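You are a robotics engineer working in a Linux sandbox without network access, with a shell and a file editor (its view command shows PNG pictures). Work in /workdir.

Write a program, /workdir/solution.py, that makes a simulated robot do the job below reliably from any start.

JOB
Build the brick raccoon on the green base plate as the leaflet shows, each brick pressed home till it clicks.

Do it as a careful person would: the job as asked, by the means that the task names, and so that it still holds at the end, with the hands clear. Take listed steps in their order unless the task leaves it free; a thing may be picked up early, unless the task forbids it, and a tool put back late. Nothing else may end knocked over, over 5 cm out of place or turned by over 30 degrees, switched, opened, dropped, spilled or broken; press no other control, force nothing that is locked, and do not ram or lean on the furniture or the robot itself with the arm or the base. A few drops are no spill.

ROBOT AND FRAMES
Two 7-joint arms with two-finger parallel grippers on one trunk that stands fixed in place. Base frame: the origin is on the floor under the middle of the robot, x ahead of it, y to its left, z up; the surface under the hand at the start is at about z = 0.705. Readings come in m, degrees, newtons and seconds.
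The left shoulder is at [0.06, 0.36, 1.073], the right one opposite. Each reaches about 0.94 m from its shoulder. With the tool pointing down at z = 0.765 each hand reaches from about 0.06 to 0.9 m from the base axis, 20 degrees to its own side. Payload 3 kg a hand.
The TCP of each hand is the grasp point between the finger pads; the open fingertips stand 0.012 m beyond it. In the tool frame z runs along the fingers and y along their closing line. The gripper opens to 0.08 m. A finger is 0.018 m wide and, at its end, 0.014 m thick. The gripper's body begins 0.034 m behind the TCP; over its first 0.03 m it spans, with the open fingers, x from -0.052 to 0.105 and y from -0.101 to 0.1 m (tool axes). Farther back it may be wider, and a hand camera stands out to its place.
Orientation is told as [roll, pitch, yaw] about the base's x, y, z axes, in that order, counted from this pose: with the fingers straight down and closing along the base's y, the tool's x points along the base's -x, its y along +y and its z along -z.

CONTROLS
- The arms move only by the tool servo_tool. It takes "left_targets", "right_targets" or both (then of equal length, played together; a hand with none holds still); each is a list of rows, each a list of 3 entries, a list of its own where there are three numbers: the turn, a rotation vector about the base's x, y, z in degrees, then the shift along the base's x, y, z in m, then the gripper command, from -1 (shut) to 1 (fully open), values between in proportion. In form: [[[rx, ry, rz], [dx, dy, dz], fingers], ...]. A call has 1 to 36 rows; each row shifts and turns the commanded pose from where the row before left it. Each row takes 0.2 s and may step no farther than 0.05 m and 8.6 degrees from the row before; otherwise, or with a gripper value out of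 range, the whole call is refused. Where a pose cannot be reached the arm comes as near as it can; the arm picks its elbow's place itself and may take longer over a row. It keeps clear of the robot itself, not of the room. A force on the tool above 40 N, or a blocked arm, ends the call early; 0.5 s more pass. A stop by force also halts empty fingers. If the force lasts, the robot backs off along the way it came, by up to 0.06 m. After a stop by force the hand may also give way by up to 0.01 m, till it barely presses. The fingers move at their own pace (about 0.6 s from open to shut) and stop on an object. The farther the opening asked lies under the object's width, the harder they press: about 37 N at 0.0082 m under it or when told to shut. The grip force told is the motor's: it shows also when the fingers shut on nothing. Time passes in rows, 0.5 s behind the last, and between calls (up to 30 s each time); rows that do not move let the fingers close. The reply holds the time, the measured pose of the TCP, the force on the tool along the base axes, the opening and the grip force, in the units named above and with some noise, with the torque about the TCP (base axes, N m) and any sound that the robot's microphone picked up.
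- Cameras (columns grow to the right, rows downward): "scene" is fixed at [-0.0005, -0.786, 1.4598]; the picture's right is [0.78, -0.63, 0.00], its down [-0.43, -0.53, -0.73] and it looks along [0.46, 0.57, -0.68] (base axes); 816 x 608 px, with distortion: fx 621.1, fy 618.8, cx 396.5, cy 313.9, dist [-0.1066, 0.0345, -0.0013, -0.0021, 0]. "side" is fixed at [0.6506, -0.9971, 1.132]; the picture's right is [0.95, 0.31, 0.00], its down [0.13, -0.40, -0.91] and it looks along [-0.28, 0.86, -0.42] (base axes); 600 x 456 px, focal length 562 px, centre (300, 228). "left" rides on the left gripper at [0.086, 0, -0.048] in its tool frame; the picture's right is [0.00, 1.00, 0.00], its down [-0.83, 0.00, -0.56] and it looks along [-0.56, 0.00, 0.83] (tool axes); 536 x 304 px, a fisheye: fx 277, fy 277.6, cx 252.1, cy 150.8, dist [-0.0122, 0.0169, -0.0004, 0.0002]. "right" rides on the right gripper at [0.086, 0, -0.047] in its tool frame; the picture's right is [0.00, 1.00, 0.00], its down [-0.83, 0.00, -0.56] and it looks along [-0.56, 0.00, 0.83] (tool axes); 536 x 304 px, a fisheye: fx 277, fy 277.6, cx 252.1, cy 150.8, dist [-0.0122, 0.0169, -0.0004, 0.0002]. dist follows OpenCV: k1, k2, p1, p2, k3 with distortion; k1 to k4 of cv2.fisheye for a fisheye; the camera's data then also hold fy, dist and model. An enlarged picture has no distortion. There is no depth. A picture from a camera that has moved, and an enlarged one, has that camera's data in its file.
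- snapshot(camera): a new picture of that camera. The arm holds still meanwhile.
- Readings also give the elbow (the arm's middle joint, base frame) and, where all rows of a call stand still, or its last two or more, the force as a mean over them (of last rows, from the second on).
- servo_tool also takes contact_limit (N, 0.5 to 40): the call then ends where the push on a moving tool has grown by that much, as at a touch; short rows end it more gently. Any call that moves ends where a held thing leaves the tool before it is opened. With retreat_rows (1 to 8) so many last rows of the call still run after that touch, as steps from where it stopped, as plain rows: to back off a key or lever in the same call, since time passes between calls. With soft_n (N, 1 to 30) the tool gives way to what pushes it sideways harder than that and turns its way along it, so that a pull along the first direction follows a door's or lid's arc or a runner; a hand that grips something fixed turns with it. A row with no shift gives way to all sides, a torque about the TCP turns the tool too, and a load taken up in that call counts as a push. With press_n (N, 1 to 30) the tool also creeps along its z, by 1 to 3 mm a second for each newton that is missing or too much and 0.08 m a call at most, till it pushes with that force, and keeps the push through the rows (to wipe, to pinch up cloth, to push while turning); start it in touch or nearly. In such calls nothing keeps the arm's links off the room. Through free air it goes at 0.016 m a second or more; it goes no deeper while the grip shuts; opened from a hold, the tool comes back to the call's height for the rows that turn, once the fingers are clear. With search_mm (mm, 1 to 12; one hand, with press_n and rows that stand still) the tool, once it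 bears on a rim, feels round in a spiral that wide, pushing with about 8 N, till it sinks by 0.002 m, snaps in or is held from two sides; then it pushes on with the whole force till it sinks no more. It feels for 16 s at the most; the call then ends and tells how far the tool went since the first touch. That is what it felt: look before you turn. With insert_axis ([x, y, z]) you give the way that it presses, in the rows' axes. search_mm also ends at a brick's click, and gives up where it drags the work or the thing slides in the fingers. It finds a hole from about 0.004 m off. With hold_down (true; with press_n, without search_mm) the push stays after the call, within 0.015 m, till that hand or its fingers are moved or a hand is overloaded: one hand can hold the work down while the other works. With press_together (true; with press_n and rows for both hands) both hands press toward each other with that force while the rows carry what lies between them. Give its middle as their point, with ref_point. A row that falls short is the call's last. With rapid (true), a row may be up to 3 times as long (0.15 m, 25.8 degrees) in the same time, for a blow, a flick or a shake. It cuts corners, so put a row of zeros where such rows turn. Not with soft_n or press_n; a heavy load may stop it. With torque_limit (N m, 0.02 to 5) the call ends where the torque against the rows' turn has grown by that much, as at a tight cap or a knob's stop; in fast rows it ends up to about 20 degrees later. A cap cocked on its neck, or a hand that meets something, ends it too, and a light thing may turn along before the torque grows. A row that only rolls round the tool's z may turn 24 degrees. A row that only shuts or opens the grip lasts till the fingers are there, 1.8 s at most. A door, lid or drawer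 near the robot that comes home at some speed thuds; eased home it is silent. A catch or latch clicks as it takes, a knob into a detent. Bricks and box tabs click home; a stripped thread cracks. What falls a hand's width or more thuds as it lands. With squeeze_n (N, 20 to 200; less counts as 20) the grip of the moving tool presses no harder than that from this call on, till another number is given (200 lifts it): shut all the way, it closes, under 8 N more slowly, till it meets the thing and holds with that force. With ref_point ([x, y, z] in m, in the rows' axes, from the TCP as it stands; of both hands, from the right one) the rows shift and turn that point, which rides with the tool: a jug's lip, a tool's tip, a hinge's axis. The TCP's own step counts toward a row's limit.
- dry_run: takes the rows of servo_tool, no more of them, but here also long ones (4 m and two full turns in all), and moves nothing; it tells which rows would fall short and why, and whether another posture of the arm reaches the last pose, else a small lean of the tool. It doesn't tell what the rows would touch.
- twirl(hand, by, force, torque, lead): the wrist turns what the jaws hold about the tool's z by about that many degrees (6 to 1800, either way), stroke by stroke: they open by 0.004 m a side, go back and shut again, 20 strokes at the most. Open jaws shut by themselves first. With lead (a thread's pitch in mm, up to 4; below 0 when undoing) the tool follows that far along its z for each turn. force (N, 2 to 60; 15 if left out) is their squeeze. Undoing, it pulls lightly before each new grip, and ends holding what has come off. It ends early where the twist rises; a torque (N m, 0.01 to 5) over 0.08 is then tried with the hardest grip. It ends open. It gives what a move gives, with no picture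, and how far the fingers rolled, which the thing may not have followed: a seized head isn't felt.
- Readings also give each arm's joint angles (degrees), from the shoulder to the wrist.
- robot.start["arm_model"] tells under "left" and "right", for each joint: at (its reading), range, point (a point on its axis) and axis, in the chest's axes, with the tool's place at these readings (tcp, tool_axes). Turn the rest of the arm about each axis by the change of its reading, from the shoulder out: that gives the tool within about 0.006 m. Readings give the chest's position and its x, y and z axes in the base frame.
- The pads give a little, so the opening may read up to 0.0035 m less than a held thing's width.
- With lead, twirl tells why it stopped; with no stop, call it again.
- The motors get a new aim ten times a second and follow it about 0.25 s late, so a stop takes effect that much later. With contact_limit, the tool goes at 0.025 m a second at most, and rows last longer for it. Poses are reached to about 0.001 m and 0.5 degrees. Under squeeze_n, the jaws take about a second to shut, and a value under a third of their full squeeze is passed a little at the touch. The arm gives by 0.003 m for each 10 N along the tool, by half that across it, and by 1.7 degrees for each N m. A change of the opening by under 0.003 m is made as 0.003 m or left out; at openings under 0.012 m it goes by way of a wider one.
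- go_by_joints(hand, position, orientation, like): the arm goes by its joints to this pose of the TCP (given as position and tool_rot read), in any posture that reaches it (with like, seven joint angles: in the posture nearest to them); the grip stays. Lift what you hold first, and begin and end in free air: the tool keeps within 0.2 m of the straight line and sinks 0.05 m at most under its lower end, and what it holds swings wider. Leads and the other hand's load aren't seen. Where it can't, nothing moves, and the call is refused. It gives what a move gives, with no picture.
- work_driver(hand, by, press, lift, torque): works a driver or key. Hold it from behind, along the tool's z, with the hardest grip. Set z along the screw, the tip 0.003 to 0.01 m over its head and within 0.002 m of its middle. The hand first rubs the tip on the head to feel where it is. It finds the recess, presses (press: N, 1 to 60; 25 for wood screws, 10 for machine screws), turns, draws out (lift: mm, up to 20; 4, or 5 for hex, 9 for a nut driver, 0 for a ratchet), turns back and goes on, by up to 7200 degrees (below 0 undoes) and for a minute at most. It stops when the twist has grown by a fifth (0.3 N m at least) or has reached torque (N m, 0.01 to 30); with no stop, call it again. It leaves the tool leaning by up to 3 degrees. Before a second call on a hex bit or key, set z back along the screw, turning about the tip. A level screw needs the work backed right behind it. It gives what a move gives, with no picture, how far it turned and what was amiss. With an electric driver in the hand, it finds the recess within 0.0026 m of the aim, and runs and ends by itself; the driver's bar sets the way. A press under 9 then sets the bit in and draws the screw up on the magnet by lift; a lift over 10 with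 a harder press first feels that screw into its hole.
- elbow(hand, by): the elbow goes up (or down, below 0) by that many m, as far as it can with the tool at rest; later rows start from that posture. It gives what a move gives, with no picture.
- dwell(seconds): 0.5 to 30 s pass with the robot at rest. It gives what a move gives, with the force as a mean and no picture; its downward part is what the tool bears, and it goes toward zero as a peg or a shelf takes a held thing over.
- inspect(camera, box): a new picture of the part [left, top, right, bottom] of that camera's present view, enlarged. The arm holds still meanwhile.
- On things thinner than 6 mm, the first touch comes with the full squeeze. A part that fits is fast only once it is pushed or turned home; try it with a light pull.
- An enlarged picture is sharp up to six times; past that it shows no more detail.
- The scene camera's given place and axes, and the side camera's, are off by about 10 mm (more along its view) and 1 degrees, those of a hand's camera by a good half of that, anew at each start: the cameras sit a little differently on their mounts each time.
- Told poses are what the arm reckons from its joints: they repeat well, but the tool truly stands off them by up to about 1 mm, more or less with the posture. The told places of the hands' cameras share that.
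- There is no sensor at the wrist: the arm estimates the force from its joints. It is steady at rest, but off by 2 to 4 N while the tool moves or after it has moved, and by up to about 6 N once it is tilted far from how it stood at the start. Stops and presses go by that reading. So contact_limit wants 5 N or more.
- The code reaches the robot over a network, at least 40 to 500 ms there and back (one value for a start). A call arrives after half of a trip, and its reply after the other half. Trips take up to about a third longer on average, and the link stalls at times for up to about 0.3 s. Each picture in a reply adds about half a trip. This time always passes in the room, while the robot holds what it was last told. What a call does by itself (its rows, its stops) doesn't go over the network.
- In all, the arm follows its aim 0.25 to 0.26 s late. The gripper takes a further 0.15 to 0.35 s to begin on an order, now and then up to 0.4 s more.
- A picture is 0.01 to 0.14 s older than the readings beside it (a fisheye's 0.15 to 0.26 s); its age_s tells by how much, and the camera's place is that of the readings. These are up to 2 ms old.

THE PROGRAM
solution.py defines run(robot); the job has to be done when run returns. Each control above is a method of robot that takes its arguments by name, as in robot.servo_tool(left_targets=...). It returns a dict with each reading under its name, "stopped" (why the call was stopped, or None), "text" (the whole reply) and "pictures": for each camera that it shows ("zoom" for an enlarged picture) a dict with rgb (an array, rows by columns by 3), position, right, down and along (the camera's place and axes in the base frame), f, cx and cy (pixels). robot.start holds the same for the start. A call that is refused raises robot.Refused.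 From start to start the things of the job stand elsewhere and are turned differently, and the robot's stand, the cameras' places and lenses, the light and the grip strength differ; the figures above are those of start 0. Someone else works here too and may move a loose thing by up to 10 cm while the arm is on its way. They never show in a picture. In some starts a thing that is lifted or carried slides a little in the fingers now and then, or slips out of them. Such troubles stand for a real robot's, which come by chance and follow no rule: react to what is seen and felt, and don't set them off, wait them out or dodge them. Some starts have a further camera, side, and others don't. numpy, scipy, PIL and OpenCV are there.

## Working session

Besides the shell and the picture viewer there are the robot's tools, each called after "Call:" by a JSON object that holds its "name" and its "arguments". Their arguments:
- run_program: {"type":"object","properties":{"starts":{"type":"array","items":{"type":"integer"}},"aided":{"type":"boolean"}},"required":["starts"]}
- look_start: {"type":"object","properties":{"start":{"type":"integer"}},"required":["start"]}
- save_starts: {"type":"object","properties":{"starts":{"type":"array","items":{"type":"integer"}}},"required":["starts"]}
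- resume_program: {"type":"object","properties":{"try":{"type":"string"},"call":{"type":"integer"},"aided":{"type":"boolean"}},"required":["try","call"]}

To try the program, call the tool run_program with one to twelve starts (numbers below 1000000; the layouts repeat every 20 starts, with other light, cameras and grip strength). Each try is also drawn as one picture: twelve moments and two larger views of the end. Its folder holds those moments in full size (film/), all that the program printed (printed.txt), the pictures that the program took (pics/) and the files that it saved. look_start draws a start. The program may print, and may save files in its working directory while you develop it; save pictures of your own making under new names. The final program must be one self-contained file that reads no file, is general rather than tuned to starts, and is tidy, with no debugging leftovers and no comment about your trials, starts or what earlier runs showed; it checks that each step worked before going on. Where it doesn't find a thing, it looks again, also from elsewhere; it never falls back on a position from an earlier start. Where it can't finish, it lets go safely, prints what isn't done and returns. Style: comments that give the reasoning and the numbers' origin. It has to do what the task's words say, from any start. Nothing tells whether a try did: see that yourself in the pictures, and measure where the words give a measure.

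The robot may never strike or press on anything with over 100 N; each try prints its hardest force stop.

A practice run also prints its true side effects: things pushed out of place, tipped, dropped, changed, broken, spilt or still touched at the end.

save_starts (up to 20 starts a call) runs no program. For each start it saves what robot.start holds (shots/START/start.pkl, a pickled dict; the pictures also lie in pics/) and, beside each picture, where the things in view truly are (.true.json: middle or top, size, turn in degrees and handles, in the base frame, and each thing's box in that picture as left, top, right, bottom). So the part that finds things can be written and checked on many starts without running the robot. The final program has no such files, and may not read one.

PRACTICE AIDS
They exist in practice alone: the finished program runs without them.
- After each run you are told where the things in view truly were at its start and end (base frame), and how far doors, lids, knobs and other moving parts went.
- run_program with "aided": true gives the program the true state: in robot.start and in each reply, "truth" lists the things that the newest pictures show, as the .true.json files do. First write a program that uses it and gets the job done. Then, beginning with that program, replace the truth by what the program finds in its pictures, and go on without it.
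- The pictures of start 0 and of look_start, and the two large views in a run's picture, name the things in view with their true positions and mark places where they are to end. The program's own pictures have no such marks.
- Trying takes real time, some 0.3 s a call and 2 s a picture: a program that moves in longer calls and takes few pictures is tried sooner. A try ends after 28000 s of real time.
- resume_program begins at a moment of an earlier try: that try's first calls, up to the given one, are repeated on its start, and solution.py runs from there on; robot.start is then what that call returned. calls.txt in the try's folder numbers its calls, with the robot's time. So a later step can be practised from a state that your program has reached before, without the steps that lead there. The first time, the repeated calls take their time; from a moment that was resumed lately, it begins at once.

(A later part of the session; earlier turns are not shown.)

```bash
cd /workdir && ls && ls dev src && grep -n "take_aim" dev/dbg.py && wc -l src/*.py
```

```text
dev
mk.sh
pics
runs
shots
solution.py
src
start0
view
dev:
creep.py
dbg.py
dr.py
dv.py
e1.py
e2.py
e3.py
e4.py
e5.py
e6.py
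e7.py
e_lost.py
e_one.py
e_pop.py
e_push.py
e_seams.py
e_slip.py
e_two.py
ed.py
exp_drop.py
explib.py
lat.py
mont.py
res.py
rp.py
s8.sh
show.sh
ss.sh
stats.py
sum.py
sv.py
t1.py
t10.py
t11.py
t12.py
t13.py
t2.py
t3.py
t4.py
t5.py
t6.py
t7.py
t8.py
t9.py
t_alias.py
t_aside.py
t_aside2.py
t_resc.py
t_stray.py
t_syn.py
t_top.py
z1.py
z2.py

src:
10_geometry.py
12_raccoon.py
20_vision.py
22_search.py
24_bricks.py
26_table.py
28_strays.py
30_scene.py
40_arm.py
50_plan.py
60_build.py
44:_wrap(Builder,'take_aim',lambda r,t,s,*a: s.hanging and log('  HANGING'))
   162 src/10_geometry.py
    33 src/12_raccoon.py
   197 src/20_vision.py
   125 src/22_search.py
   178 src/24_bricks.py
    80 src/26_table.py
   116 src/28_strays.py
   206 src/30_scene.py
   203 src/40_arm.py
   407 src/50_plan.py
   609 src/60_build.py
  2316 total
```

```bash
cd /workdir && cat src/60_build.py
```

```text
# ---- Doing the job

# Where a brick is tried, along the tool's x and y, if it lands on top of the studs. It finds its way onto them
# from about 0.8 mm off, and the pictures are least sure along x, toward the camera.
NUDGES = sorted(lattice(2.8 * MM, 1.4 * MM, step=0.7 * MM), key=lambda shift: norm(shift * [1, 1.5, 0]))
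SEATED = 2 * MM         # a brick that is on its studs but not yet home stands 2.7 to 3.5 mm high
ENTERED = 3.8 * MM      # one that has landed on top of them stands 4.2 mm high
STUD_FORCE = 2.7        # newtons; each stud takes 2.5 to 2.7 to go in
HARDEST = 24.0          # newtons; a step of the push and the jolts of rocking add to it, and at 40 the arm is stopped


# What a push came to: whether the brick clicked, whether the studs have at least taken it, and where the TCP was
# at the first touch.
Push = collections.namedtuple("Push", "clicked taken touch")


class Stuck(Exception):
    """The job can't go on."""


def held_pose(view, arm, shape, expected, blockers):
    """Fit of the brick in the fingers. It can have slid along the pads and turned about the closing line only."""
    model, axes = MODELS[shape], arm.tool[:3, :3]
    starts = [spun(expected, a, axes[:, 1], arm.tool[:3, 3]) for a in (0, -4, 4, -8, 8, -13, 13, -19, 19, -26, 26)]
    shifts = lattice(12 * MM, 0, 10 * MM, MM) @ axes.T
    found = EdgeMaps(view, arm.tool[:3, 3], 0.45 * MM).best(model, starts, shifts, 3, blockers)
    fits = [fit_model(model, start, [view], [3 * MM, 0.7 * MM, 3 * MM, 0.1, 3, 0.2], axes, blockers=blockers)
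            for start in [expected] + [T for _, T in found]]

    def merit(fit):
        """A turn that hides the studs' holes leaves few points, which fit too easily; those it loses count half."""
        return 0.5 + (fit.quality - 0.5) * min(1.0, len(fit.support) / max(len(fits[0].support), 1))

    # On a long brick, a fit one stud off is nearly as good; the grip as it was last seen has the benefit of the doubt.
    turned = max(fits, key=lambda fit: merit(fit) - 5 * norm(fit.pose[:3, 3] - expected[:3, 3]))
    # From the camera's side, 4 degrees of turn can look like 0.4 mm of shift. So the known turn stands unless
    # it fits worse, and clearly so if the brick has not slid.
    start = pose(carry(turned.pose, model.middle) - expected[:3, :3] @ model.middle, expected[:3, :3])
    same = fit_model(model, start, [view], [3 * MM, 0.7 * MM, 3 * MM, 0.1, 0.03, 0.2], axes, blockers=blockers)
    slid = norm((same.pose - expected)[:3, 3]) > 1.8 * MM
    return same if merit(same) > merit(turned) - (0.08 if slid else 0.2) else turned


class Builder:
    """Does the job: looks the table over, then fetches and presses brick after brick."""

    def __init__(self, robot):
        self.link = Link(robot)
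        self.arms = [Arm(self.link, "left"), Arm(self.link, "right")]
        self.active = None
        self.scene = self.planner = None
        self.move = None        # the move under way
        self.held = None        # its brick while that is in the hand, with its pose in the tool frame
        self.sightings = 0      # how many pictures have shown it so
        self.fresh = []         # the bricks seen from close by since anything was last touched
        self.hanging = False    # whether the last picture showed the building lifted by the held brick
        self.slipped = False    # whether any brick has fallen out of the fingers

    # Moving about

    def park(self, arm):
        rest = tool_pose((0.42, arm.sign * 0.5, 1.05))
        if self.planner:
            arm.follow(self.planner.route(arm, rest, self.load()))
        else:
            arm.go(rest)
        if arm.wound_up:
            arm.unwind()
        arm.raise_elbow()

    def load(self):
        """Points of the held brick in the tool frame."""
        return carry(self.held.pose, self.held.solid.hull) if self.held else np.zeros((0, 3))

    def travel(self, arm, goal, opening=None, rest=1):
        """Go to a pose over all that is in the way. Only one arm is over the work at a time."""
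        if self.active not in (None, arm):
            self.park(self.active)
        self.active = arm
        arm.opening = arm.opening if opening is None else opening
        arrived = arm.follow(self.planner.route(arm, goal, self.load()) + [goal] * rest)
        if not arrived and arm.wound_up:
            self.park(arm)
            arrived = arm.follow(self.planner.route(arm, goal, self.load()) + [goal] * rest)
        arm.raise_elbow()
        return arrived

    def rise(self, arm, by):
        return arm.go(pose(by * UP) @ arm.aim, pace=0.025)

    # Looking

    def overlook(self, arm, point, radius=0.23):
        """A view from 0.36 m above. With the hand pitched by 20 degrees, the camera looks nearly straight down."""
        goal = arm.drawn_in(tool_pose((point[0] + 0.02, point[1], self.scene.table + 0.305), 0, 20))
        self.travel(arm, goal, None if self.held else WIDEST, rest=2)
        return Colours(arm.look(np.append(point[:2], self.scene.table), radius))

    @staticmethod
    def lifted_clear(tool, boxes):
        """The pose, raised till the open hand is 10 mm clear of the boxes."""
        while clearance(carry(tool, hand_points(WIDEST)), boxes) < 0.01:
            tool = pose(0.01 * UP) @ tool
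        return tool

    def look_round(self, point):
        """Views of a point from four sides, 0.27 m off and 44 degrees from the vertical."""
        arm, views, boxes = self.arm_for(point), [], np.vstack([self.scene.boxes(), self.scene.clutter])
        for twist in (-135, -45, 45, 135):
            tool = tool_pose((0, 0, 0), arm.bearing(point) - 45 * arm.sign + twist, -10)
            camera = tool @ arm.mount
            tool = arm.drawn_in(pose(point - 0.27 * camera[:3, 2] - camera[:3, 3]) @ tool)
            self.travel(arm, self.lifted_clear(tool, boxes), WIDEST, rest=2)
            views.append(Colours(arm.look(point, 0.085)))
        return views

    def find_plate(self):
        """A first place for the plate, from the left hand sweeping the middle of the table."""
        arm, table = self.arms[0], 0.705
        self.active = arm
        for x, y in ((0.62, 0.0), (0.55, 0.0), (0.62, 0.2), (0.6, -0.15), (0.42, 0.0)):
            arm.go(arm.drawn_in(tool_pose((x - 0.12, y + 0.1, 1.03), 0, 5)), rest=2)
            fit = find_bare_plate(arm.look(np.array([x, y, table]), 0.27), table)
            if fit:
                return pose(np.append(fit.pose[:2, 3], table), yaw=yaw_of(fit.pose))
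        raise Stuck("the green plate was not found")

    def calibrate(self, arm):
        """Find how the arm's camera sits on its hand, from four slanted views of the bare plate."""
        for _ in range(3):
            plate, views, plates = self.scene.plate[:3, 3], [], []
            for yaw, pitch, roll in ((0, 0, 20), (-45, 12, 0), (0, 0, -20), (45, -12, 0)):
                tool = tool_pose((0, 0, 0), arm.bearing(plate) / 2 + yaw, pitch, roll)
                camera = tool @ arm.mount
                self.travel(arm, arm.drawn_in(pose(plate - 0.23 * camera[:3, 2] - camera[:3, 3]) @ tool), rest=2)
                view = arm.look(plate, 0.115)
                fit = find_bare_plate(view, self.scene.table)
                if fit:
                    views.append(view)
                    plates.append(fit.pose)
            if len(views) == 4:
                correction, found, miss = solve_mount(views, plates)
                if miss < 0.6 * MM:
                    arm.correction, self.scene.plate = correction, found
                    return found[2, 3]
            # The views disagree: the plate may have been moved meanwhile.
            fit = find_bare_plate(self.overlook(arm, plate).view, self.scene.table)
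            if fit:
                self.scene.plate = pose(np.append(fit.pose[:2, 3], self.scene.table), yaw=yaw_of(fit.pose))
        raise Stuck(f"the {arm.side} camera could not be calibrated on the plate")

    def survey(self):
        """Calibrate the cameras and find the plate, the trays, the bricks and what else stands on the table."""
        self.park(self.arms[1])
        scene = self.scene = Scene(self.find_plate())
        self.planner = Planner(scene, self.arms)
        levels, above, behind = [], [], []
        for arm in self.arms:
            levels.append(self.calibrate(arm))
            plate = scene.plate[:3, 3]
            for y in (0.09, 0.3, 0.51):
                above.append((self.overlook(arm, plate + [-0.09, arm.sign * y, 0]), arm.fingers()))
            self.travel(arm, arm.drawn_in(tool_pose((plate[0] + 0.02, plate[1] + arm.sign * 0.25, 1.05))), rest=2)
            behind.append((Colours(arm.look(plate + [0.15, arm.sign * 0.25, 0], 0.33)), arm.fingers()))
        scene.table = scene.plate[2, 3] = np.mean(levels)
        scene.trays = find_trays([colours for colours, _ in above], plate - [0.05, 0, 0], scene.table)
        for colours, fingers in above:
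            scene.notice(colours, fingers, lambda points: scene.work_area(points, 0.045))
        known = scene.parts() + [brick.part for brick in scene.loose]
        scene.set_clutter(find_clutter([(colours, known + fingers) for colours, fingers in above + behind],
                                       plate * [1, 0, 1], scene.table))
        self.planner.face()
        if scene.missing():
            self.scan(None, fallen=False)

    def arm_for(self, point):
        """The arm that is at work if it can look down on the point, or else the one on that side."""
        over = tool_pose((point[0], point[1], self.scene.table + 0.2))
        if self.active and self.active.slack(over) > 0.02 and self.active.sign * point[1] > -0.2:
            return self.active
        return self.arms[int(point[1] < 0)]

    def study(self, point, doubted=None):
        """Look at a point from all round for the missing bricks, and for one there that may not stand as thought."""
        scene = self.scene
        sights = self.look_round(point)
        if doubted in scene.loose:
            scene.loose.remove(doubted)
            scene.name_colours()
        found = scene.find_fallen(sights, point)
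        self.fresh += found
        if doubted and not doubted.stray and all(norm(doubted.middle - brick.middle) > 0.03 for brick in found):
            scene.loose.append(doubted)     # nothing fits better, so the sight from above stands
            scene.name_colours()

    def search(self, around=None):
        """Look for the missing bricks. Unless one has slipped, they most likely stand upright somewhere else."""
        if not self.slipped:
            self.scan(around, fallen=False)
        if self.slipped or self.scene.missing():
            self.scan(around, fallen=True)

    def scan(self, around, fallen):
        """Look the table over, beginning round a point, till no brick is missing; for fallen ones too if so told."""
        scene, studied = self.scene, []
        rows = [np.mean([T[0, 3] for T in scene.trays] or [scene.plate[0, 3]]) + x for x in (-0.06, 0.06)]
        points = [np.array([x, y, scene.table]) for x in rows for y in (0.0, 0.28, 0.55, -0.28, -0.55)]
        if around is not None:
            points = [around] + sorted(points, key=lambda point: norm(point - around))
        for point in points:
            arm, before = self.arm_for(point), list(scene.loose)
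            colours = self.overlook(arm, point, 0.2)
            if norm((point - scene.plate[:3, 3])[:2]) < 0.15:
                scene.find_again(colours, arm.fingers())
            seen, patches = scene.notice(colours, arm.fingers(), lambda points: scene.work_area(points, 0.07))
            if fallen:
                # From above, a brick on its side or top, or propped on a rim, can pass for an upright one.
                for brick in seen:
                    doubt = self.slipped or brick.quality < 0.75 or scene.missing()
                    if doubt and not any(map(brick.overlaps, before)):
                        self.study(brick.middle, brick)
                for places in (patches, scene.hiding_places()):
                    for place in sorted(places, key=lambda place: norm((place - point)[:2])):
                        new = all(norm(place - other) > 0.045 for other in studied)
                        if scene.missing() and new and norm((place - point)[:2]) < 0.16:
                            studied.append(place)
                            self.study(place)
            if not scene.missing():
                return

    def examine(self, move):
        """Look at the move's brick and its neighbours from 0.1 m above, with the hand turned as it will grip."""
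        arm, brick, scene = move.arm, move.brick, self.scene
        if arm.wound_up and arm is self.active:
            self.park(arm)
        if brick.stray:
            return self.recheck(brick)
        above = pose(0.09 * UP) @ brick.pose @ move.grip.pose
        self.travel(arm, self.lifted_clear(above, scene.boxes()), move.opening, rest=2)
        colours = Colours(arm.look(brick.middle, brick.solid.high[0] + 0.065))
        seen, _ = scene.notice(colours, arm.fingers(),
                               lambda points: np.linalg.norm(points - brick.middle, axis=-1) < 0.075)
        self.fresh += seen
        if any(other.overlaps(brick) for other in seen):
            return
        if brick in scene.loose:
            brick.stray = True      # its place isn't bare, so it may lie there some other way up
            self.recheck(brick)
        else:
            self.search(brick.middle)

    def recheck(self, brick):
        """Study a brick that may lie any way up, and search for it if it isn't there."""
        self.study(brick.middle, brick)
        if self.scene.missing():
            self.search(brick.middle)

    def find_building(self, arm):
        """Find the plate again after it was moved."""
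        plate = self.scene.plate[:3, 3]
        for shift in ((-0.03, 0, 0), (-0.08, 0.08, 0), (0.03, -0.08, 0)):
            colours = self.overlook(arm, plate + shift, 0.2)
            fit = self.scene.find_again(colours, self.in_the_way(arm))
            if fit:
                return fit
        raise Stuck("the plate was not found again")

    def in_the_way(self, arm):
        return arm.fingers() + ([(self.held.solid, arm.tool @ self.held.pose)] if self.held else [])

    # Handling

    def holding(self, move):
        """The pads give, so the opening reads up to 3.5 mm under the brick's width; they may also miss its studs."""
        least = 0.6 * HEIGHT if move.grip.askew else move.grip.width - 4 * MM - STUD_HEIGHT * move.brick.stray
        return least < move.arm.width < move.grip.width + 1.5 * MM

    def pick(self, move):
        arm, brick = move.arm, move.brick
        tool = brick.pose @ move.grip.pose
        # The fingers come down along the faces that they will hold, from 10 mm over the brick.
        upward = UP - tool[2, 1] * tool[:3, 1]
        tips = carry(tool, hand_points(move.opening))[:, 2].min()
< truncated lines 286-325 >
..., brick.shape, arm.tool @ brick.pose, arm.fingers() + self.scene.parts())
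        if fit.quality < 0.4:
            return False
        # One picture tells the pose to about 0.4 mm. Unless the brick has slid, the mean of all counts.
        seen = inverse(arm.tool) @ fit.pose
        apart = np.linalg.norm(carry(seen, brick.solid.corners) - carry(brick.pose, brick.solid.corners), axis=1).max()
        self.sightings = self.sightings + 1 if apart < 1.8 * MM else 1
        brick.pose = blend(brick.pose, seen, 1 / min(self.sightings, 3))
        return True

    def set_down(self, move):
        """Put the held brick on the move's free spot."""
        arm, brick, scene = move.arm, self.held, self.scene
        self.travel(arm, pose(0.035 * UP) @ move.goal @ inverse(brick.pose), rest=2)
        if self.holding(move):
            if not brick.stray and self.measure_grip(arm, self.sight(arm).view):
                hand = carry(move.goal @ inverse(brick.pose), hand_points(move.grip.width + RELEASE))
                if clearance(hand, scene.boxes()) < 0:
                    return self.put_aside(move)     # it has slid so that the hand has no room here
            arm.go(pose(0.3 * MM * UP) @ move.goal @ inverse(brick.pose), contact_limit=8)
        if not self.holding(move):
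            return self.lost(move)
        self.let_go(move)
        self.rise(arm, 0.03)
        brick.pose, brick.quality = brick.solid.settled(move.goal, scene.floor_at(move.goal[:3, 3])), 0.0
        scene.loose.append(brick)
        if brick.stray:
            self.recheck(brick)

    def put_aside(self, move):
        """Put the held brick down wherever it can be taken anew."""
        arm, brick = move.arm, self.held
        over = Brick(brick.shape, arm.tool @ brick.pose, 1, 0, 0)
        held = Move(arm, over, move.grip._replace(pose=inverse(brick.pose)), move.opening, 0)
        detour = self.planner.shift(over, self.planner.stays_handy, [held])
        if detour is None:
            raise Stuck("no free spot to put a brick down on")
        self.set_down(detour)

    # Building

    def take_aim(self, arm, seat, colours, wary):
        """From a picture: the pose of the TCP with the held brick in its seat, or None if the building isn't there.

        wary: whether it may have been moved since it was last seen.
        """
        scene, blockers = self.scene, self.in_the_way(arm)
        fit = scene.track(colours, blockers)
        if not fit or wary and scene.rivalled(fit, colours, blockers):
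            return None
        self.hanging = fit.pose[2, 3] > scene.table + 2.3 * MM
        # Brick and building are fitted in one picture, so most of the camera's error drops out between them.
        plate = scene.plate.copy()
        plate[2, 3] = scene.table if self.hanging else np.clip(fit.pose[2, 3], scene.table - MM, scene.table + MM)
        plate[:2, 3] = (carry(fit.pose, seat[:3, 3]) - plate[:3, :3] @ seat[:3, 3])[:2]
        return plate @ seat @ inverse(self.held.pose)

    def fit_to_press(self, move, seat):
        """Whether the brick still sits square in the fingers, and they will stay clear of the studs below."""
        grip = inverse(self.held.pose)
        hand = carry(self.scene.plate @ seat @ grip, hand_points(move.grip.width + RELEASE))
        square = -grip[2, 2] > np.cos(np.radians(1.5))
        central = 4 * MM < grip[2, 3] - TIP < 12.5 * MM and norm(grip[:2, 3]) < 6 * MM
        return square and central and clearance(hand, self.scene.boxes()) > 0.8 * MM

    def place(self, move):
        """Bring the held brick to its slot and press it home. False if it has to be fetched anew.

        Each round begins with a picture: first from HOVER over the seat, then (low) from just over the studs.
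        """
        arm, slot, scene = move.arm, move.slot, self.scene
        seat = inverse(scene.plate) @ move.goal
        away = sum(np.sign(slot.pose[0, 3] - other.pose[0, 3]) for other in scene.built
                   if other.step == slot.step and abs(other.pose[0, 3] - slot.pose[0, 3]) < 2.5 * PITCH)
        low, missed, unclear, dazzled = False, [], 0, 0
        for _ in range(30):
            if not low:
                self.travel(arm, pose(HOVER * UP) @ scene.plate @ seat @ inverse(self.held.pose))
            if not self.holding(move):
                self.lost(move)
                return False
            colours = self.sight(arm)
            unclear = 0 if self.measure_grip(arm, colours.view) else unclear + 1
            tool = self.take_aim(arm, seat, colours, wary=not low and not dazzled)
            hanging = bool(missed) and self.hanging
            if not hanging and (unclear > 1 or not self.fit_to_press(move, seat)):
                self.put_aside(move)
                return False
            # If the building keeps being lost from here though it hasn't moved, its last known place has to do.
            if tool is None and dazzled > 1:
                tool = scene.plate @ seat @ inverse(self.held.pose)
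            if tool is None or not hanging and norm((tool - arm.tool)[:2, 3]) > 5 * MM:
                before = scene.plate
                if low:
                    self.rise(arm, HOVER)
                elif tool is None:
                    self.find_building(arm)
                unmoved = tool is None and norm((scene.plate - before)[:3, 3]) < 3 * MM
                low, dazzled = False, dazzled + 1 if unmoved else 0
                continue
            # On the way down the brick keeps 1.2 mm off a neighbour, so as not to land on its edge.
            beside = pose(1.2 * MM * away * scene.plate[:3, 0]) @ tool
            if not low:
                low = arm.go(pose((HOVER - 3 * MM) * UP) @ beside, pose(7 * MM * UP) @ beside, contact_limit=8)
                if not low:
                    self.find_building(arm)     # something is in the way, so it may not stand as it seemed to
                continue
            if hanging:
                # The studs had taken the brick after all, so it goes straight down from here.
                tool = pose(np.append(arm.tool[:2, 3], tool[2, 3]), arm.tool[:3, :3])
                push = self.press(arm, tool, len(slot.seats))._replace(taken=True)
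            else:
                tool = blend(tool, beside, 0.15)
                untried = (shift for shift in NUDGES if all(norm(shift - miss) > 0.45 * MM for miss in missed))
                nudge = next(untried, NUDGES[0])
                arm.home_in(pose(5.5 * MM * UP) @ tool @ pose(nudge), 0.3 * MM, 4)
                push = self.press(arm, tool @ pose(nudge), len(slot.seats))
            if push.taken and self.finish(move, seat, push.clicked):
                return True
            missed.append(carry(inverse(tool), push.touch) * [1, 1, 0])
            arm.go(pose(7 * MM * UP) @ beside)
        raise Stuck(f"could not seat {slot}")

    def tilts(self, gap, studs):
        """Turns of the tool, in its own frame, to follow a push that has ended this high without a click.

        Rocked across its two rows of studs, a brick goes down a row at a time, with half the force. That also
        closes a row that a straight push has left a hair high.
        """
        if not self.held:
            return [spun(np.eye(4), angle, axis, TIP * UP) for axis in np.eye(3)[:2] for angle in (2, -2)]
        rocks = [spun(np.eye(4), 1.5 * (-1) ** k, (1, 0, 0), self.held.pose[:3, 3]) for k in range(studs)]
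        if self.held.shape == "slope" and gap < SEATED:
            # Once it is let go, a slope has no studs on its low side to push on; so that side is tipped down now.
            return [self.held.pose @ pose(axes=turn((0, 1, 0), 4)) @ inverse(self.held.pose)] + rocks
        return rocks if gap < ENTERED else []

    def press(self, arm, tool, studs):
        """Push toward the pose that the tool has with the brick home, a few newtons more each call, and ease off.

        It ends at the click. The push stays within 10 N more than so many studs take; a harder one on a brick
        that stands askew only levers the joints below it open.
        """
        # Under load the arm gives away from its shoulder too, the more the lower it works. With this much
        # inward travel the sideways push on the building stays under 2 N.
        inward = unit((arm.shoulder - tool[:3, 3]) * [1, 1, 0]) * (0.7 * (arm.shoulder[2] - tool[2, 3]) + 0.09)
        idle, before, touch = arm.force[2], self.link.sounds.copy(), None
        most = min(HARDEST, idle + 10 + STUD_FORCE * studs)

        def push(depth, target=tool):
            load = max(0.0, depth + (arm.tool - tool)[2, 3] - 4 * MM)
            going = arm.go(pose(load * inward - depth * UP) @ target, pushing=True, pace=3 * MM)
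            gap, heard = (arm.tool - tool)[2, 3], self.link.sounds - before
            # A click while the brick is still high comes from a joint farther down.
            return going and not heard["pop"], gap, heard["click"] > 0 and gap < SEATED

        depth = 0.0
        while True:
            going, gap, clicked = push(depth)
            if touch is None and arm.force[2] - idle > 4:
                touch = arm.tool[:3, 3]
            if clicked or not going or not -SEATED < gap < 5.5 * MM or arm.force[2] > most:
                break
            depth += 2.2 * MM       # the arm is a spring of about 2 N a millimetre
        # Under load the hand leans by up to 0.9 degrees, which is made up for in rocking.
        level, sprung = pose(tool[:3, 3], tool[:3, :3] @ arm.tool[:3, :3].T @ tool[:3, :3]), depth + gap
        for tilt in self.tilts(gap, studs):
            if going and not clicked:
                going, gap, clicked = push(sprung - gap, level @ tilt)
        if not clicked and gap < 5.5 * MM:
            _, gap, clicked = push(max(0.0, -gap), pose(tool[:3, 3], arm.aim[:3, :3]))     # it may yet give way
        touch = arm.tool[:3, 3] if touch is None else touch
        taken = gap < SEATED or gap < ENTERED and touch[2] - arm.tool[2, 3] > 0.45 * MM
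        arm.go(arm.tool, pushing=True, pace=6 * MM)
        return Push(clicked, taken, touch)

    def thumb(self, slot):
        """Push on a brick's studs with the shut fingertips till something clicks.

        A brick clicks only with all its studs home at once, and twelve of them take about all that the arm may
        push. So a long brick goes down an end at a time, by pushes one pitch off its middle, which take a quarter
        less. Farther out they would lever the other end up, or a joint below it.
        """
        for offset in (PITCH, -PITCH, 0.0) if slot.shape == "2x6" else (0.0,):
            arm, tool = self.planner.thumb(slot, offset, self.active)
            if arm and self.travel(arm, pose(8 * MM * UP) @ tool, SHUT, rest=3):
                joined = self.link.joined
                self.press(arm, tool, len(slot.seats))
                self.rise(arm, 0.012)
                if self.link.joined > joined:
                    return True
                self.scene.track(self.sight(arm), arm.fingers())    # the plate creeps by up to 2 mm a push
        return False

    def shows_home(self, fit):
        """Whether a fit bears the newest brick out. At home over half of its edges match, 3 mm higher under a third."""
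        return fit is not None and fit.of(fit.part == len(self.scene.built)) > 0.4

    def finish(self, move, seat, clicked):
        """Let go of a brick that the studs have taken and see it home. If that fails, take hold of it again."""
        arm, brick, scene = move.arm, self.held, self.scene
        self.let_go(move)
        self.rise(arm, 0.03)
        scene.count_built(len(scene.built) + 1)
        for _ in range(2):
            home = self.shows_home(scene.track(self.sight(self.active), self.active.fingers()))
            if home and clicked:
                return True
            clicked = self.thumb(move.slot) or clicked
        if home or clicked and self.shows_home(self.find_building(self.active)):
            return True
        if clicked:
            raise Stuck(f"{move.slot} clicked but is not seen in its place")
        scene.count_built(len(scene.built) - 1)
        tool = pose(4 * MM * UP) @ scene.plate @ seat @ move.grip.pose
        self.travel(arm, pose(0.03 * UP) @ tool, move.grip.width + RELEASE)
        arm.go(tool, contact_limit=9)
        arm.go(arm.aim, opening=SHUT)
        brick.pose = inverse(move.grip.pose)
        self.held, self.sightings = brick, 0
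        return False

    def firm_up(self):
        """A joint has come loose: push on the bricks that are free from above till all have clicked.

        The broadest go first, since a push on them reaches the most joints and can't lever any open.
        """
        for slot in 2 * sorted(self.scene.built[::-1], key=lambda slot: -len(slot.seats)):
            while self.link.joined < len(self.scene.built) and self.thumb(slot):
                pass

    def fill(self, slot):
        searches = 0
        for _ in range(24):
            move = self.planner.next_move(slot)
            if move is None:
                searches += 1
                if searches > 2:
                    raise Stuck(f"no brick within reach for {slot}")
                self.search()
            elif move.brick not in self.fresh:
                self.examine(move)
            elif self.pick(move):
                if not move.slot:
                    self.set_down(move)
                elif self.place(move):
                    return
        raise Stuck(f"too many tries for {slot}")

    def build(self):
        unheard = 0
        for slot in RACCOON[len(self.scene.built):]:
            self.fill(slot)
            if len(self.scene.built) - self.link.joined > (0 if slot is RACCOON[-1] else unheard):
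                self.firm_up()
            unheard = len(self.scene.built) - self.link.joined
        if unheard > 0:
            raise Stuck("a joint has not clicked")

    def withdraw(self):
        """Let go of what is still held, without a fall, and take the hands away from the work."""
        arm = self.active
        if self.held and self.hanging:
            arm.go(pose(-8 * MM * UP) @ arm.aim, contact_limit=6)
        elif self.held:
            with contextlib.suppress(Stuck):
                self.put_aside(self.move)
        if self.held:
            arm.go(pose(np.append(arm.aim[:2, 3], self.scene.table), arm.aim[:3, :3]), contact_limit=6)
            self.let_go(self.move)
            self.rise(arm, 0.03)
        self.park(arm)


def run(robot):
    builder = Builder(robot)
    try:
        builder.survey()
        builder.build()
        print("The raccoon is built; all its bricks have clicked.")
    except (Stuck, robot.Refused) as reason:
        built = builder.scene.built if builder.scene else []
        print(f"Not finished: {reason}.", *(f"Not built: {slot}." for slot in RACCOON if slot not in built), sep="\n")
    with contextlib.suppress(Stuck, robot.Refused):
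        builder.withdraw()
```

```bash
cd /workdir && sed -n 284,328p src/60_build.py && cat dev/dbg.py && cat dev/res.py dev/e_one.py dev/show.sh
```

```text
        upward = UP - tool[2, 1] * tool[:3, 1]
        tips = carry(tool, hand_points(move.opening))[:, 2].min()
        height = carry(brick.pose, brick.solid.hull)[:, 2].max() + 0.01 - tips
        above = pose(height * upward / upward[2]) @ tool
        self.fresh = []
        there = self.travel(arm, above, move.opening) and arm.go(tool, contact_limit=9)
        if there:
            arm.go(arm.aim, opening=SHUT)
        if not (there and self.holding(move)):
            touched = arm.width > 5 * MM
            arm.go(arm.aim, opening=move.opening)
            self.rise(arm, 0.04)
            if touched:
                self.recheck(brick)
            return False
        self.scene.loose.remove(brick)
        brick.stray |= move.grip.askew
        # The pads have turned the brick square to them and centred it; its lean about the closing line has stayed.
        lean = turn_vector(inverse(arm.tool)[:3, :3] @ tool[:3, :3])[1]
        brick.pose = pose(axes=turn((0, 1, 0), lean)) @ inverse(move.grip.pose)
        self.move, self.held, self.sightings = move, brick, 0
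        return True

    def let_go(self, move):
        arm = move.arm
        arm.go(arm.aim, opening=move.grip.width + RELEASE, rest=1)
        self.held, self.hanging = None, False

    def lost(self, move):
        """The brick has slipped out; it will lie somewhere below."""
        self.held, self.slipped = None, True
        move.arm.opening = WIDEST
        self.search(move.arm.tool[:3, 3])

    def sight(self, arm):
        """A view that takes in the held brick and what is under it: all from 12 to 66 degrees off the tool's axis."""
        return Colours(arm.look(carry(arm.tool, (0.01, 0, 0.045)), 0.06))

    def measure_grip(self, arm, view):
        """Update the held brick's pose in the fingers; False if it can't be made out."""
        brick = self.held
        fit = held_pose(view, arm, brick.shape, arm.tool @ brick.pose, arm.fingers() + self.scene.parts())
        if fit.quality < 0.4:
            return False
        # One picture tells the pose to about 0.4 mm. Unless the brick has slid, the mean of all counts.


# ---- development only
import pickle,time,traceback
np.set_printoptions(precision=4,suppress=True,linewidth=200)
_LOG=open('log.txt','w'); _N=[0,0.0]; _REC=[]
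def log(*a):
    print('[%d %.0fs]'%tuple(_N),*a,file=_LOG,flush=True)
def _p(T): return '(%.4f %.4f %.4f y%.1f)'%(*T[:3,3],yaw_of(T))
def _extra(r): return ' | '.join(l for l in r['text'].split('\n') if not l.startswith(('left_','right_','chest','time','left joints','right joints','picture','truth')) and l.strip())[:420]
class Spy:
    def __init__(s,robot): s.r=robot; s.start=robot.start; s.Refused=robot.Refused
    def __getattr__(s,name):
        def call(**k):
            r=getattr(s.r,name)(**k); _N[0]+=1; _N[1]=r.get('time',_N[1])
            if name=='servo_tool':
                side='left' if 'left_targets' in k else 'right'; o={a:b for a,b in k.items() if 'targets' not in a}; e=_extra(r)
                if e and e!='heard: click' and not e.startswith('stops so far') or '|' in e: log('  servo',side,len(k[side+'_targets']),o,'pos',r[side+'_position'],'F',r[side+'_ft_force'],'w',r[side+'_grip_width'],e)
            elif name!='inspect' or 'heard' in r['text']: log('  ',name,k,[int(a) for a in r.get(k.get('hand','')+'_joint angles',[])],r.get(k.get('hand','')+'_position'),_extra(r))
            return r
        return call
def _wrap(cls,name,after):
    f=getattr(cls,name) if cls else globals()[name]
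    def g(*a,**k):
        t=time.process_time(); r=f(*a,**k); after(r,time.process_time()-t,*a,**k); return r
    if cls: setattr(cls,name,g)
    else: globals()[name]=g
def _rel(T): return '%s mm rot %s'%((T[:3,3]*1000).round(2),turn_vector(T[:3,:3]).round(2))
_wrap(Builder,'calibrate',lambda r,t,s,arm: log('cal',arm.side,_rel(arm.correction),_p(s.scene.plate)))
_wrap(Builder,'survey',lambda r,t,s: log('survey',len(s.scene.loose),'missing',s.scene.missing(),'trays',[_p(T) for T in s.scene.trays],'plate',_p(s.scene.plate),'cpu %.0f'%t))
_wrap(Planner,'next_move',lambda m,t,s,slot: log('PLAN',slot,'->',m and (m.arm.side,m.brick.colour,m.brick.shape,_p(m.brick.pose),'grip',(m.grip.pose[:3,3]*1000).round(1).tolist(),'open %.0f'%(m.opening*1000),'cost %.1f'%m.cost,'slot' if m.slot else 'SHIFT '+_p(m.goal)),'cpu %.1f'%t))
_wrap(Scene,'notice',lambda r,t,s,*a: log('  notice',[(b.colour,b.shape,round(b.quality,2),round(b.shades[0],2)) for b in r[0]],'patches',len(r[1]),'missing',s.missing(),'cpu %.1f'%t))
_wrap(Scene,'track',lambda f,t,s,*a,**k: log('  track',k,f and ('q %.2f'%f.quality,_p(f.pose),'tilt',turn_vector(f.pose[:3,:3]@turn(UP,-yaw_of(f.pose)))[:2].round(2).tolist(),'last %.2f'%f.of(f.part==len(s.built))),'cpu %.1f'%t))
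_wrap(None,'held_pose',lambda f,t,view,arm,shape,exp,bl: log('  held q %.2f'%f.quality,_rel(inverse(arm.tool)@f.pose@inverse(exp)@arm.tool),'cpu %.1f'%t))
_wrap(Builder,'pick',lambda r,t,s,m: log('  pick',r,'w',m.arm.width))
_TR=[]
def _pr(r,t,s,arm,tool,*a,**k):
    log('  PRESS',r.clicked,'taken' if r.taken else 'BLOCKED',s.held and s.held.shape,'at (%.1f %.1f)'%tuple(carry(inverse(tool),r.touch)[:2]*1000),' '.join('%.1f|%.0f'%((T-tool)[2,3]*1000,F[2]) for T,F in _TR),'drift (%.1f %.1f)'%tuple((inverse(tool)@arm.tool)[:2,3]*1000))
_wrap(Builder,'press',_pr)
_wrap(Builder,'thumb',lambda r,t,s,slot: log('  THUMB',slot,r))
_wrap(Builder,'finish',lambda r,t,s,*a: log('  finish',r,'joined',s.link.joined,'built',len(s.scene.built),'' if r and s.link.joined==len(s.scene.built) else 'DOUBT'))
_wrap(Builder,'firm_up',lambda r,t,s,*a: log('FIRM done',s.link.joined,len(s.scene.built)))
_wrap(Builder,'put_aside',lambda r,t,s,*a: log('REGRIP put aside'))
_wrap(Builder,'take_aim',lambda r,t,s,*a: s.hanging and log('  HANGING'))
_wrap(Builder,'lost',lambda r,t,s,*a: log('LOST handled'))
_wrap(Builder,'search',lambda r,t,s,*a: log('SEARCH done, missing',s.scene.missing()))
_wrap(Builder,'find_building',lambda r,t,s,*a: log('FOUND building',_p(s.scene.plate)))
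_wrap(Scene,'find_fallen',lambda r,t,s,sights,point: log('STUDY',point.round(3),[(b.colour,b.shape,round(b.quality,2),b.middle.round(4).tolist(),'down',(-b.pose[2,:3]).round(2).tolist(),'STRAY' if b.stray else 'stands') for b in r],'missing',s.missing(),'cpu %.0f'%t))
def _pit(m,T): return 'p%.0f r%.0f tw%.0f'%(np.degrees(np.arcsin(T[2,0])),np.degrees(np.arcsin(T[2,1])),m.arm.twist(T))
_wrap(Planner,'rescue',lambda m,t,s,b: log('  RESCUE',m and (m.arm.side,'w%.0f/%.0f'%(m.grip.width*1000,m.opening*1000),_pit(m,b.pose@m.grip.pose),_pit(m,m.goal@m.grip.pose),'down',(-m.goal[2,:3]).round(2).tolist(),m.goal[:3,3].round(3).tolist(),'cost %.1f'%m.cost),'cpu %.0f'%t))
_run=run
def run(robot):
    try: _run(Spy(robot))
    except Exception:
        log(traceback.format_exc()); print(traceback.format_exc()[-600:])
def _dump(b):
    sc=b.scene
    def br(x): return x and dict(x.__dict__,solid=None)
    arms=[{k:(dict(v,rgb=np.zeros(v['rgb'].shape[:2]+(0,))) if k=='lens' else v) for k,v in a.__dict__.items() if k not in('link','reply')} for a in b.arms]
    extra={k:v for k,v in b.__dict__.items() if k not in ('robot','arms','active','scene','planner','held','fresh') and isinstance(v,(int,float,bool,np.ndarray,str))}
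    pickle.dump(dict(arms=arms,replies=[{k:v for k,v in a.reply.items() if k!='pictures'} for a in b.arms],active=b.active and b.active.side,held=br(b.held),extra=extra,
        scene=dict(plate=sc.plate,table=sc.table,trays=sc.trays,clutter=sc.clutter),loose=[br(x) for x in sc.loose],built=[RACCOON.index(s) for s in sc.built]),open('state_%d.pkl'%_N[0],'wb'))
def _restore(robot,d):
    b=object.__new__(Builder); b.link=Link(robot) if robot else None; b.arms=[]
    def br(x):
        if not x: return None
        o=object.__new__(Brick); o.__dict__.update(x); o.solid=SHAPES[o.shape]; return o
    for a,r in zip(d['arms'],d['replies']):
        o=object.__new__(Arm); o.__dict__.update(a); o.link=b.link; o.reply=r; b.arms.append(o)
    b.active={a.side:a for a in b.arms}.get(d['active']); b.held=br(d['held']); b.fresh=[]; b.__dict__.update(d['extra'])
    sc=b.scene=Scene(d['scene']['plate']); sc.__dict__.update(d['scene']); sc.loose=[br(x) for x in d['loose']]
    sc.count_built(len(d['built'])); b.move=None; b.hanging=False; b.slipped=getattr(b,'slipped',False)
    if b.link: b.link.sounds['click']=len(d['built'])
    b.planner=Planner(sc,b.arms); return b
def _before(cls,name,pre):
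    f=getattr(cls,name)
    def g(*a,**k): pre(*a,**k); return f(*a,**k)
    setattr(cls,name,g)
_before(Builder,'fill',lambda s,slot: (_dump(s),log('== FILL',slot)))
_VLOG=open('verbose.txt','w')
_before(Builder,'press',lambda *a,**k: _TR.clear())
def _fl(r,t,s,poses,**k):
    _TR.append((s.tool,s.force))
    print('[%d %.0fs]'%tuple(_N),s.side,len(poses),k,'tool',(s.tool[:3,3]*1000).round(2),'aim-tool',((s.aim-s.tool)[:3,3]*1000).round(2),turn_vector(s.aim[:3,:3]@s.tool[:3,:3].T).round(2),'F',s.force,'w',s.width,r,'J',s.link.joined,file=_VLOG,flush=True)
_wrap(Arm,'follow',_fl)
# usage: res.py RUN CALL [experiment.py]  -> solution.py that resumes from the saved state
import sys,base64,glob,zlib
run,call=sys.argv[1:3]
src=''.join(open(f).read() for f in sorted(glob.glob('/workdir/src/*.py')))+open('/workdir/dev/dbg.py').read()
blob=base64.b64encode(zlib.compress(open('/workdir/runs/%s/state_%s.pkl'%(run,call),'rb').read())).decode()
src+='''
import base64,zlib
_STATE=pickle.loads(zlib.decompress(base64.b64decode("%s")))
_N[0]=%s
def experiment(b): b.build()
'''%(blob,call)
if len(sys.argv)>3: src+=open(sys.argv[3]).read()
src+='''
def run(robot):
    try: experiment(_restore(Spy(robot),_STATE))
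    except Exception:
        log(traceback.format_exc()); print(traceback.format_exc()[-600:])
'''
open('/workdir/solution.py','w').write(src)
def experiment(b):
    b.fill(RACCOON[len(b.scene.built)])
    b.park(b.active)
#!/bin/bash
cd /workdir; awk -F'[][ ]' -v a=$2 -v b=$3 '$2>=a && $2<=b' runs/$1/log.txt runs/$1/verbose.txt | sort -s -t'[' -k2,2n | sed -e 's/  */ /g' -e 's/ cpu [0-9.]*//' -e "s/{'pushing': True}/P/" -e 's/ w 0.03.. True//' | cut -c1-${4:-200}
```

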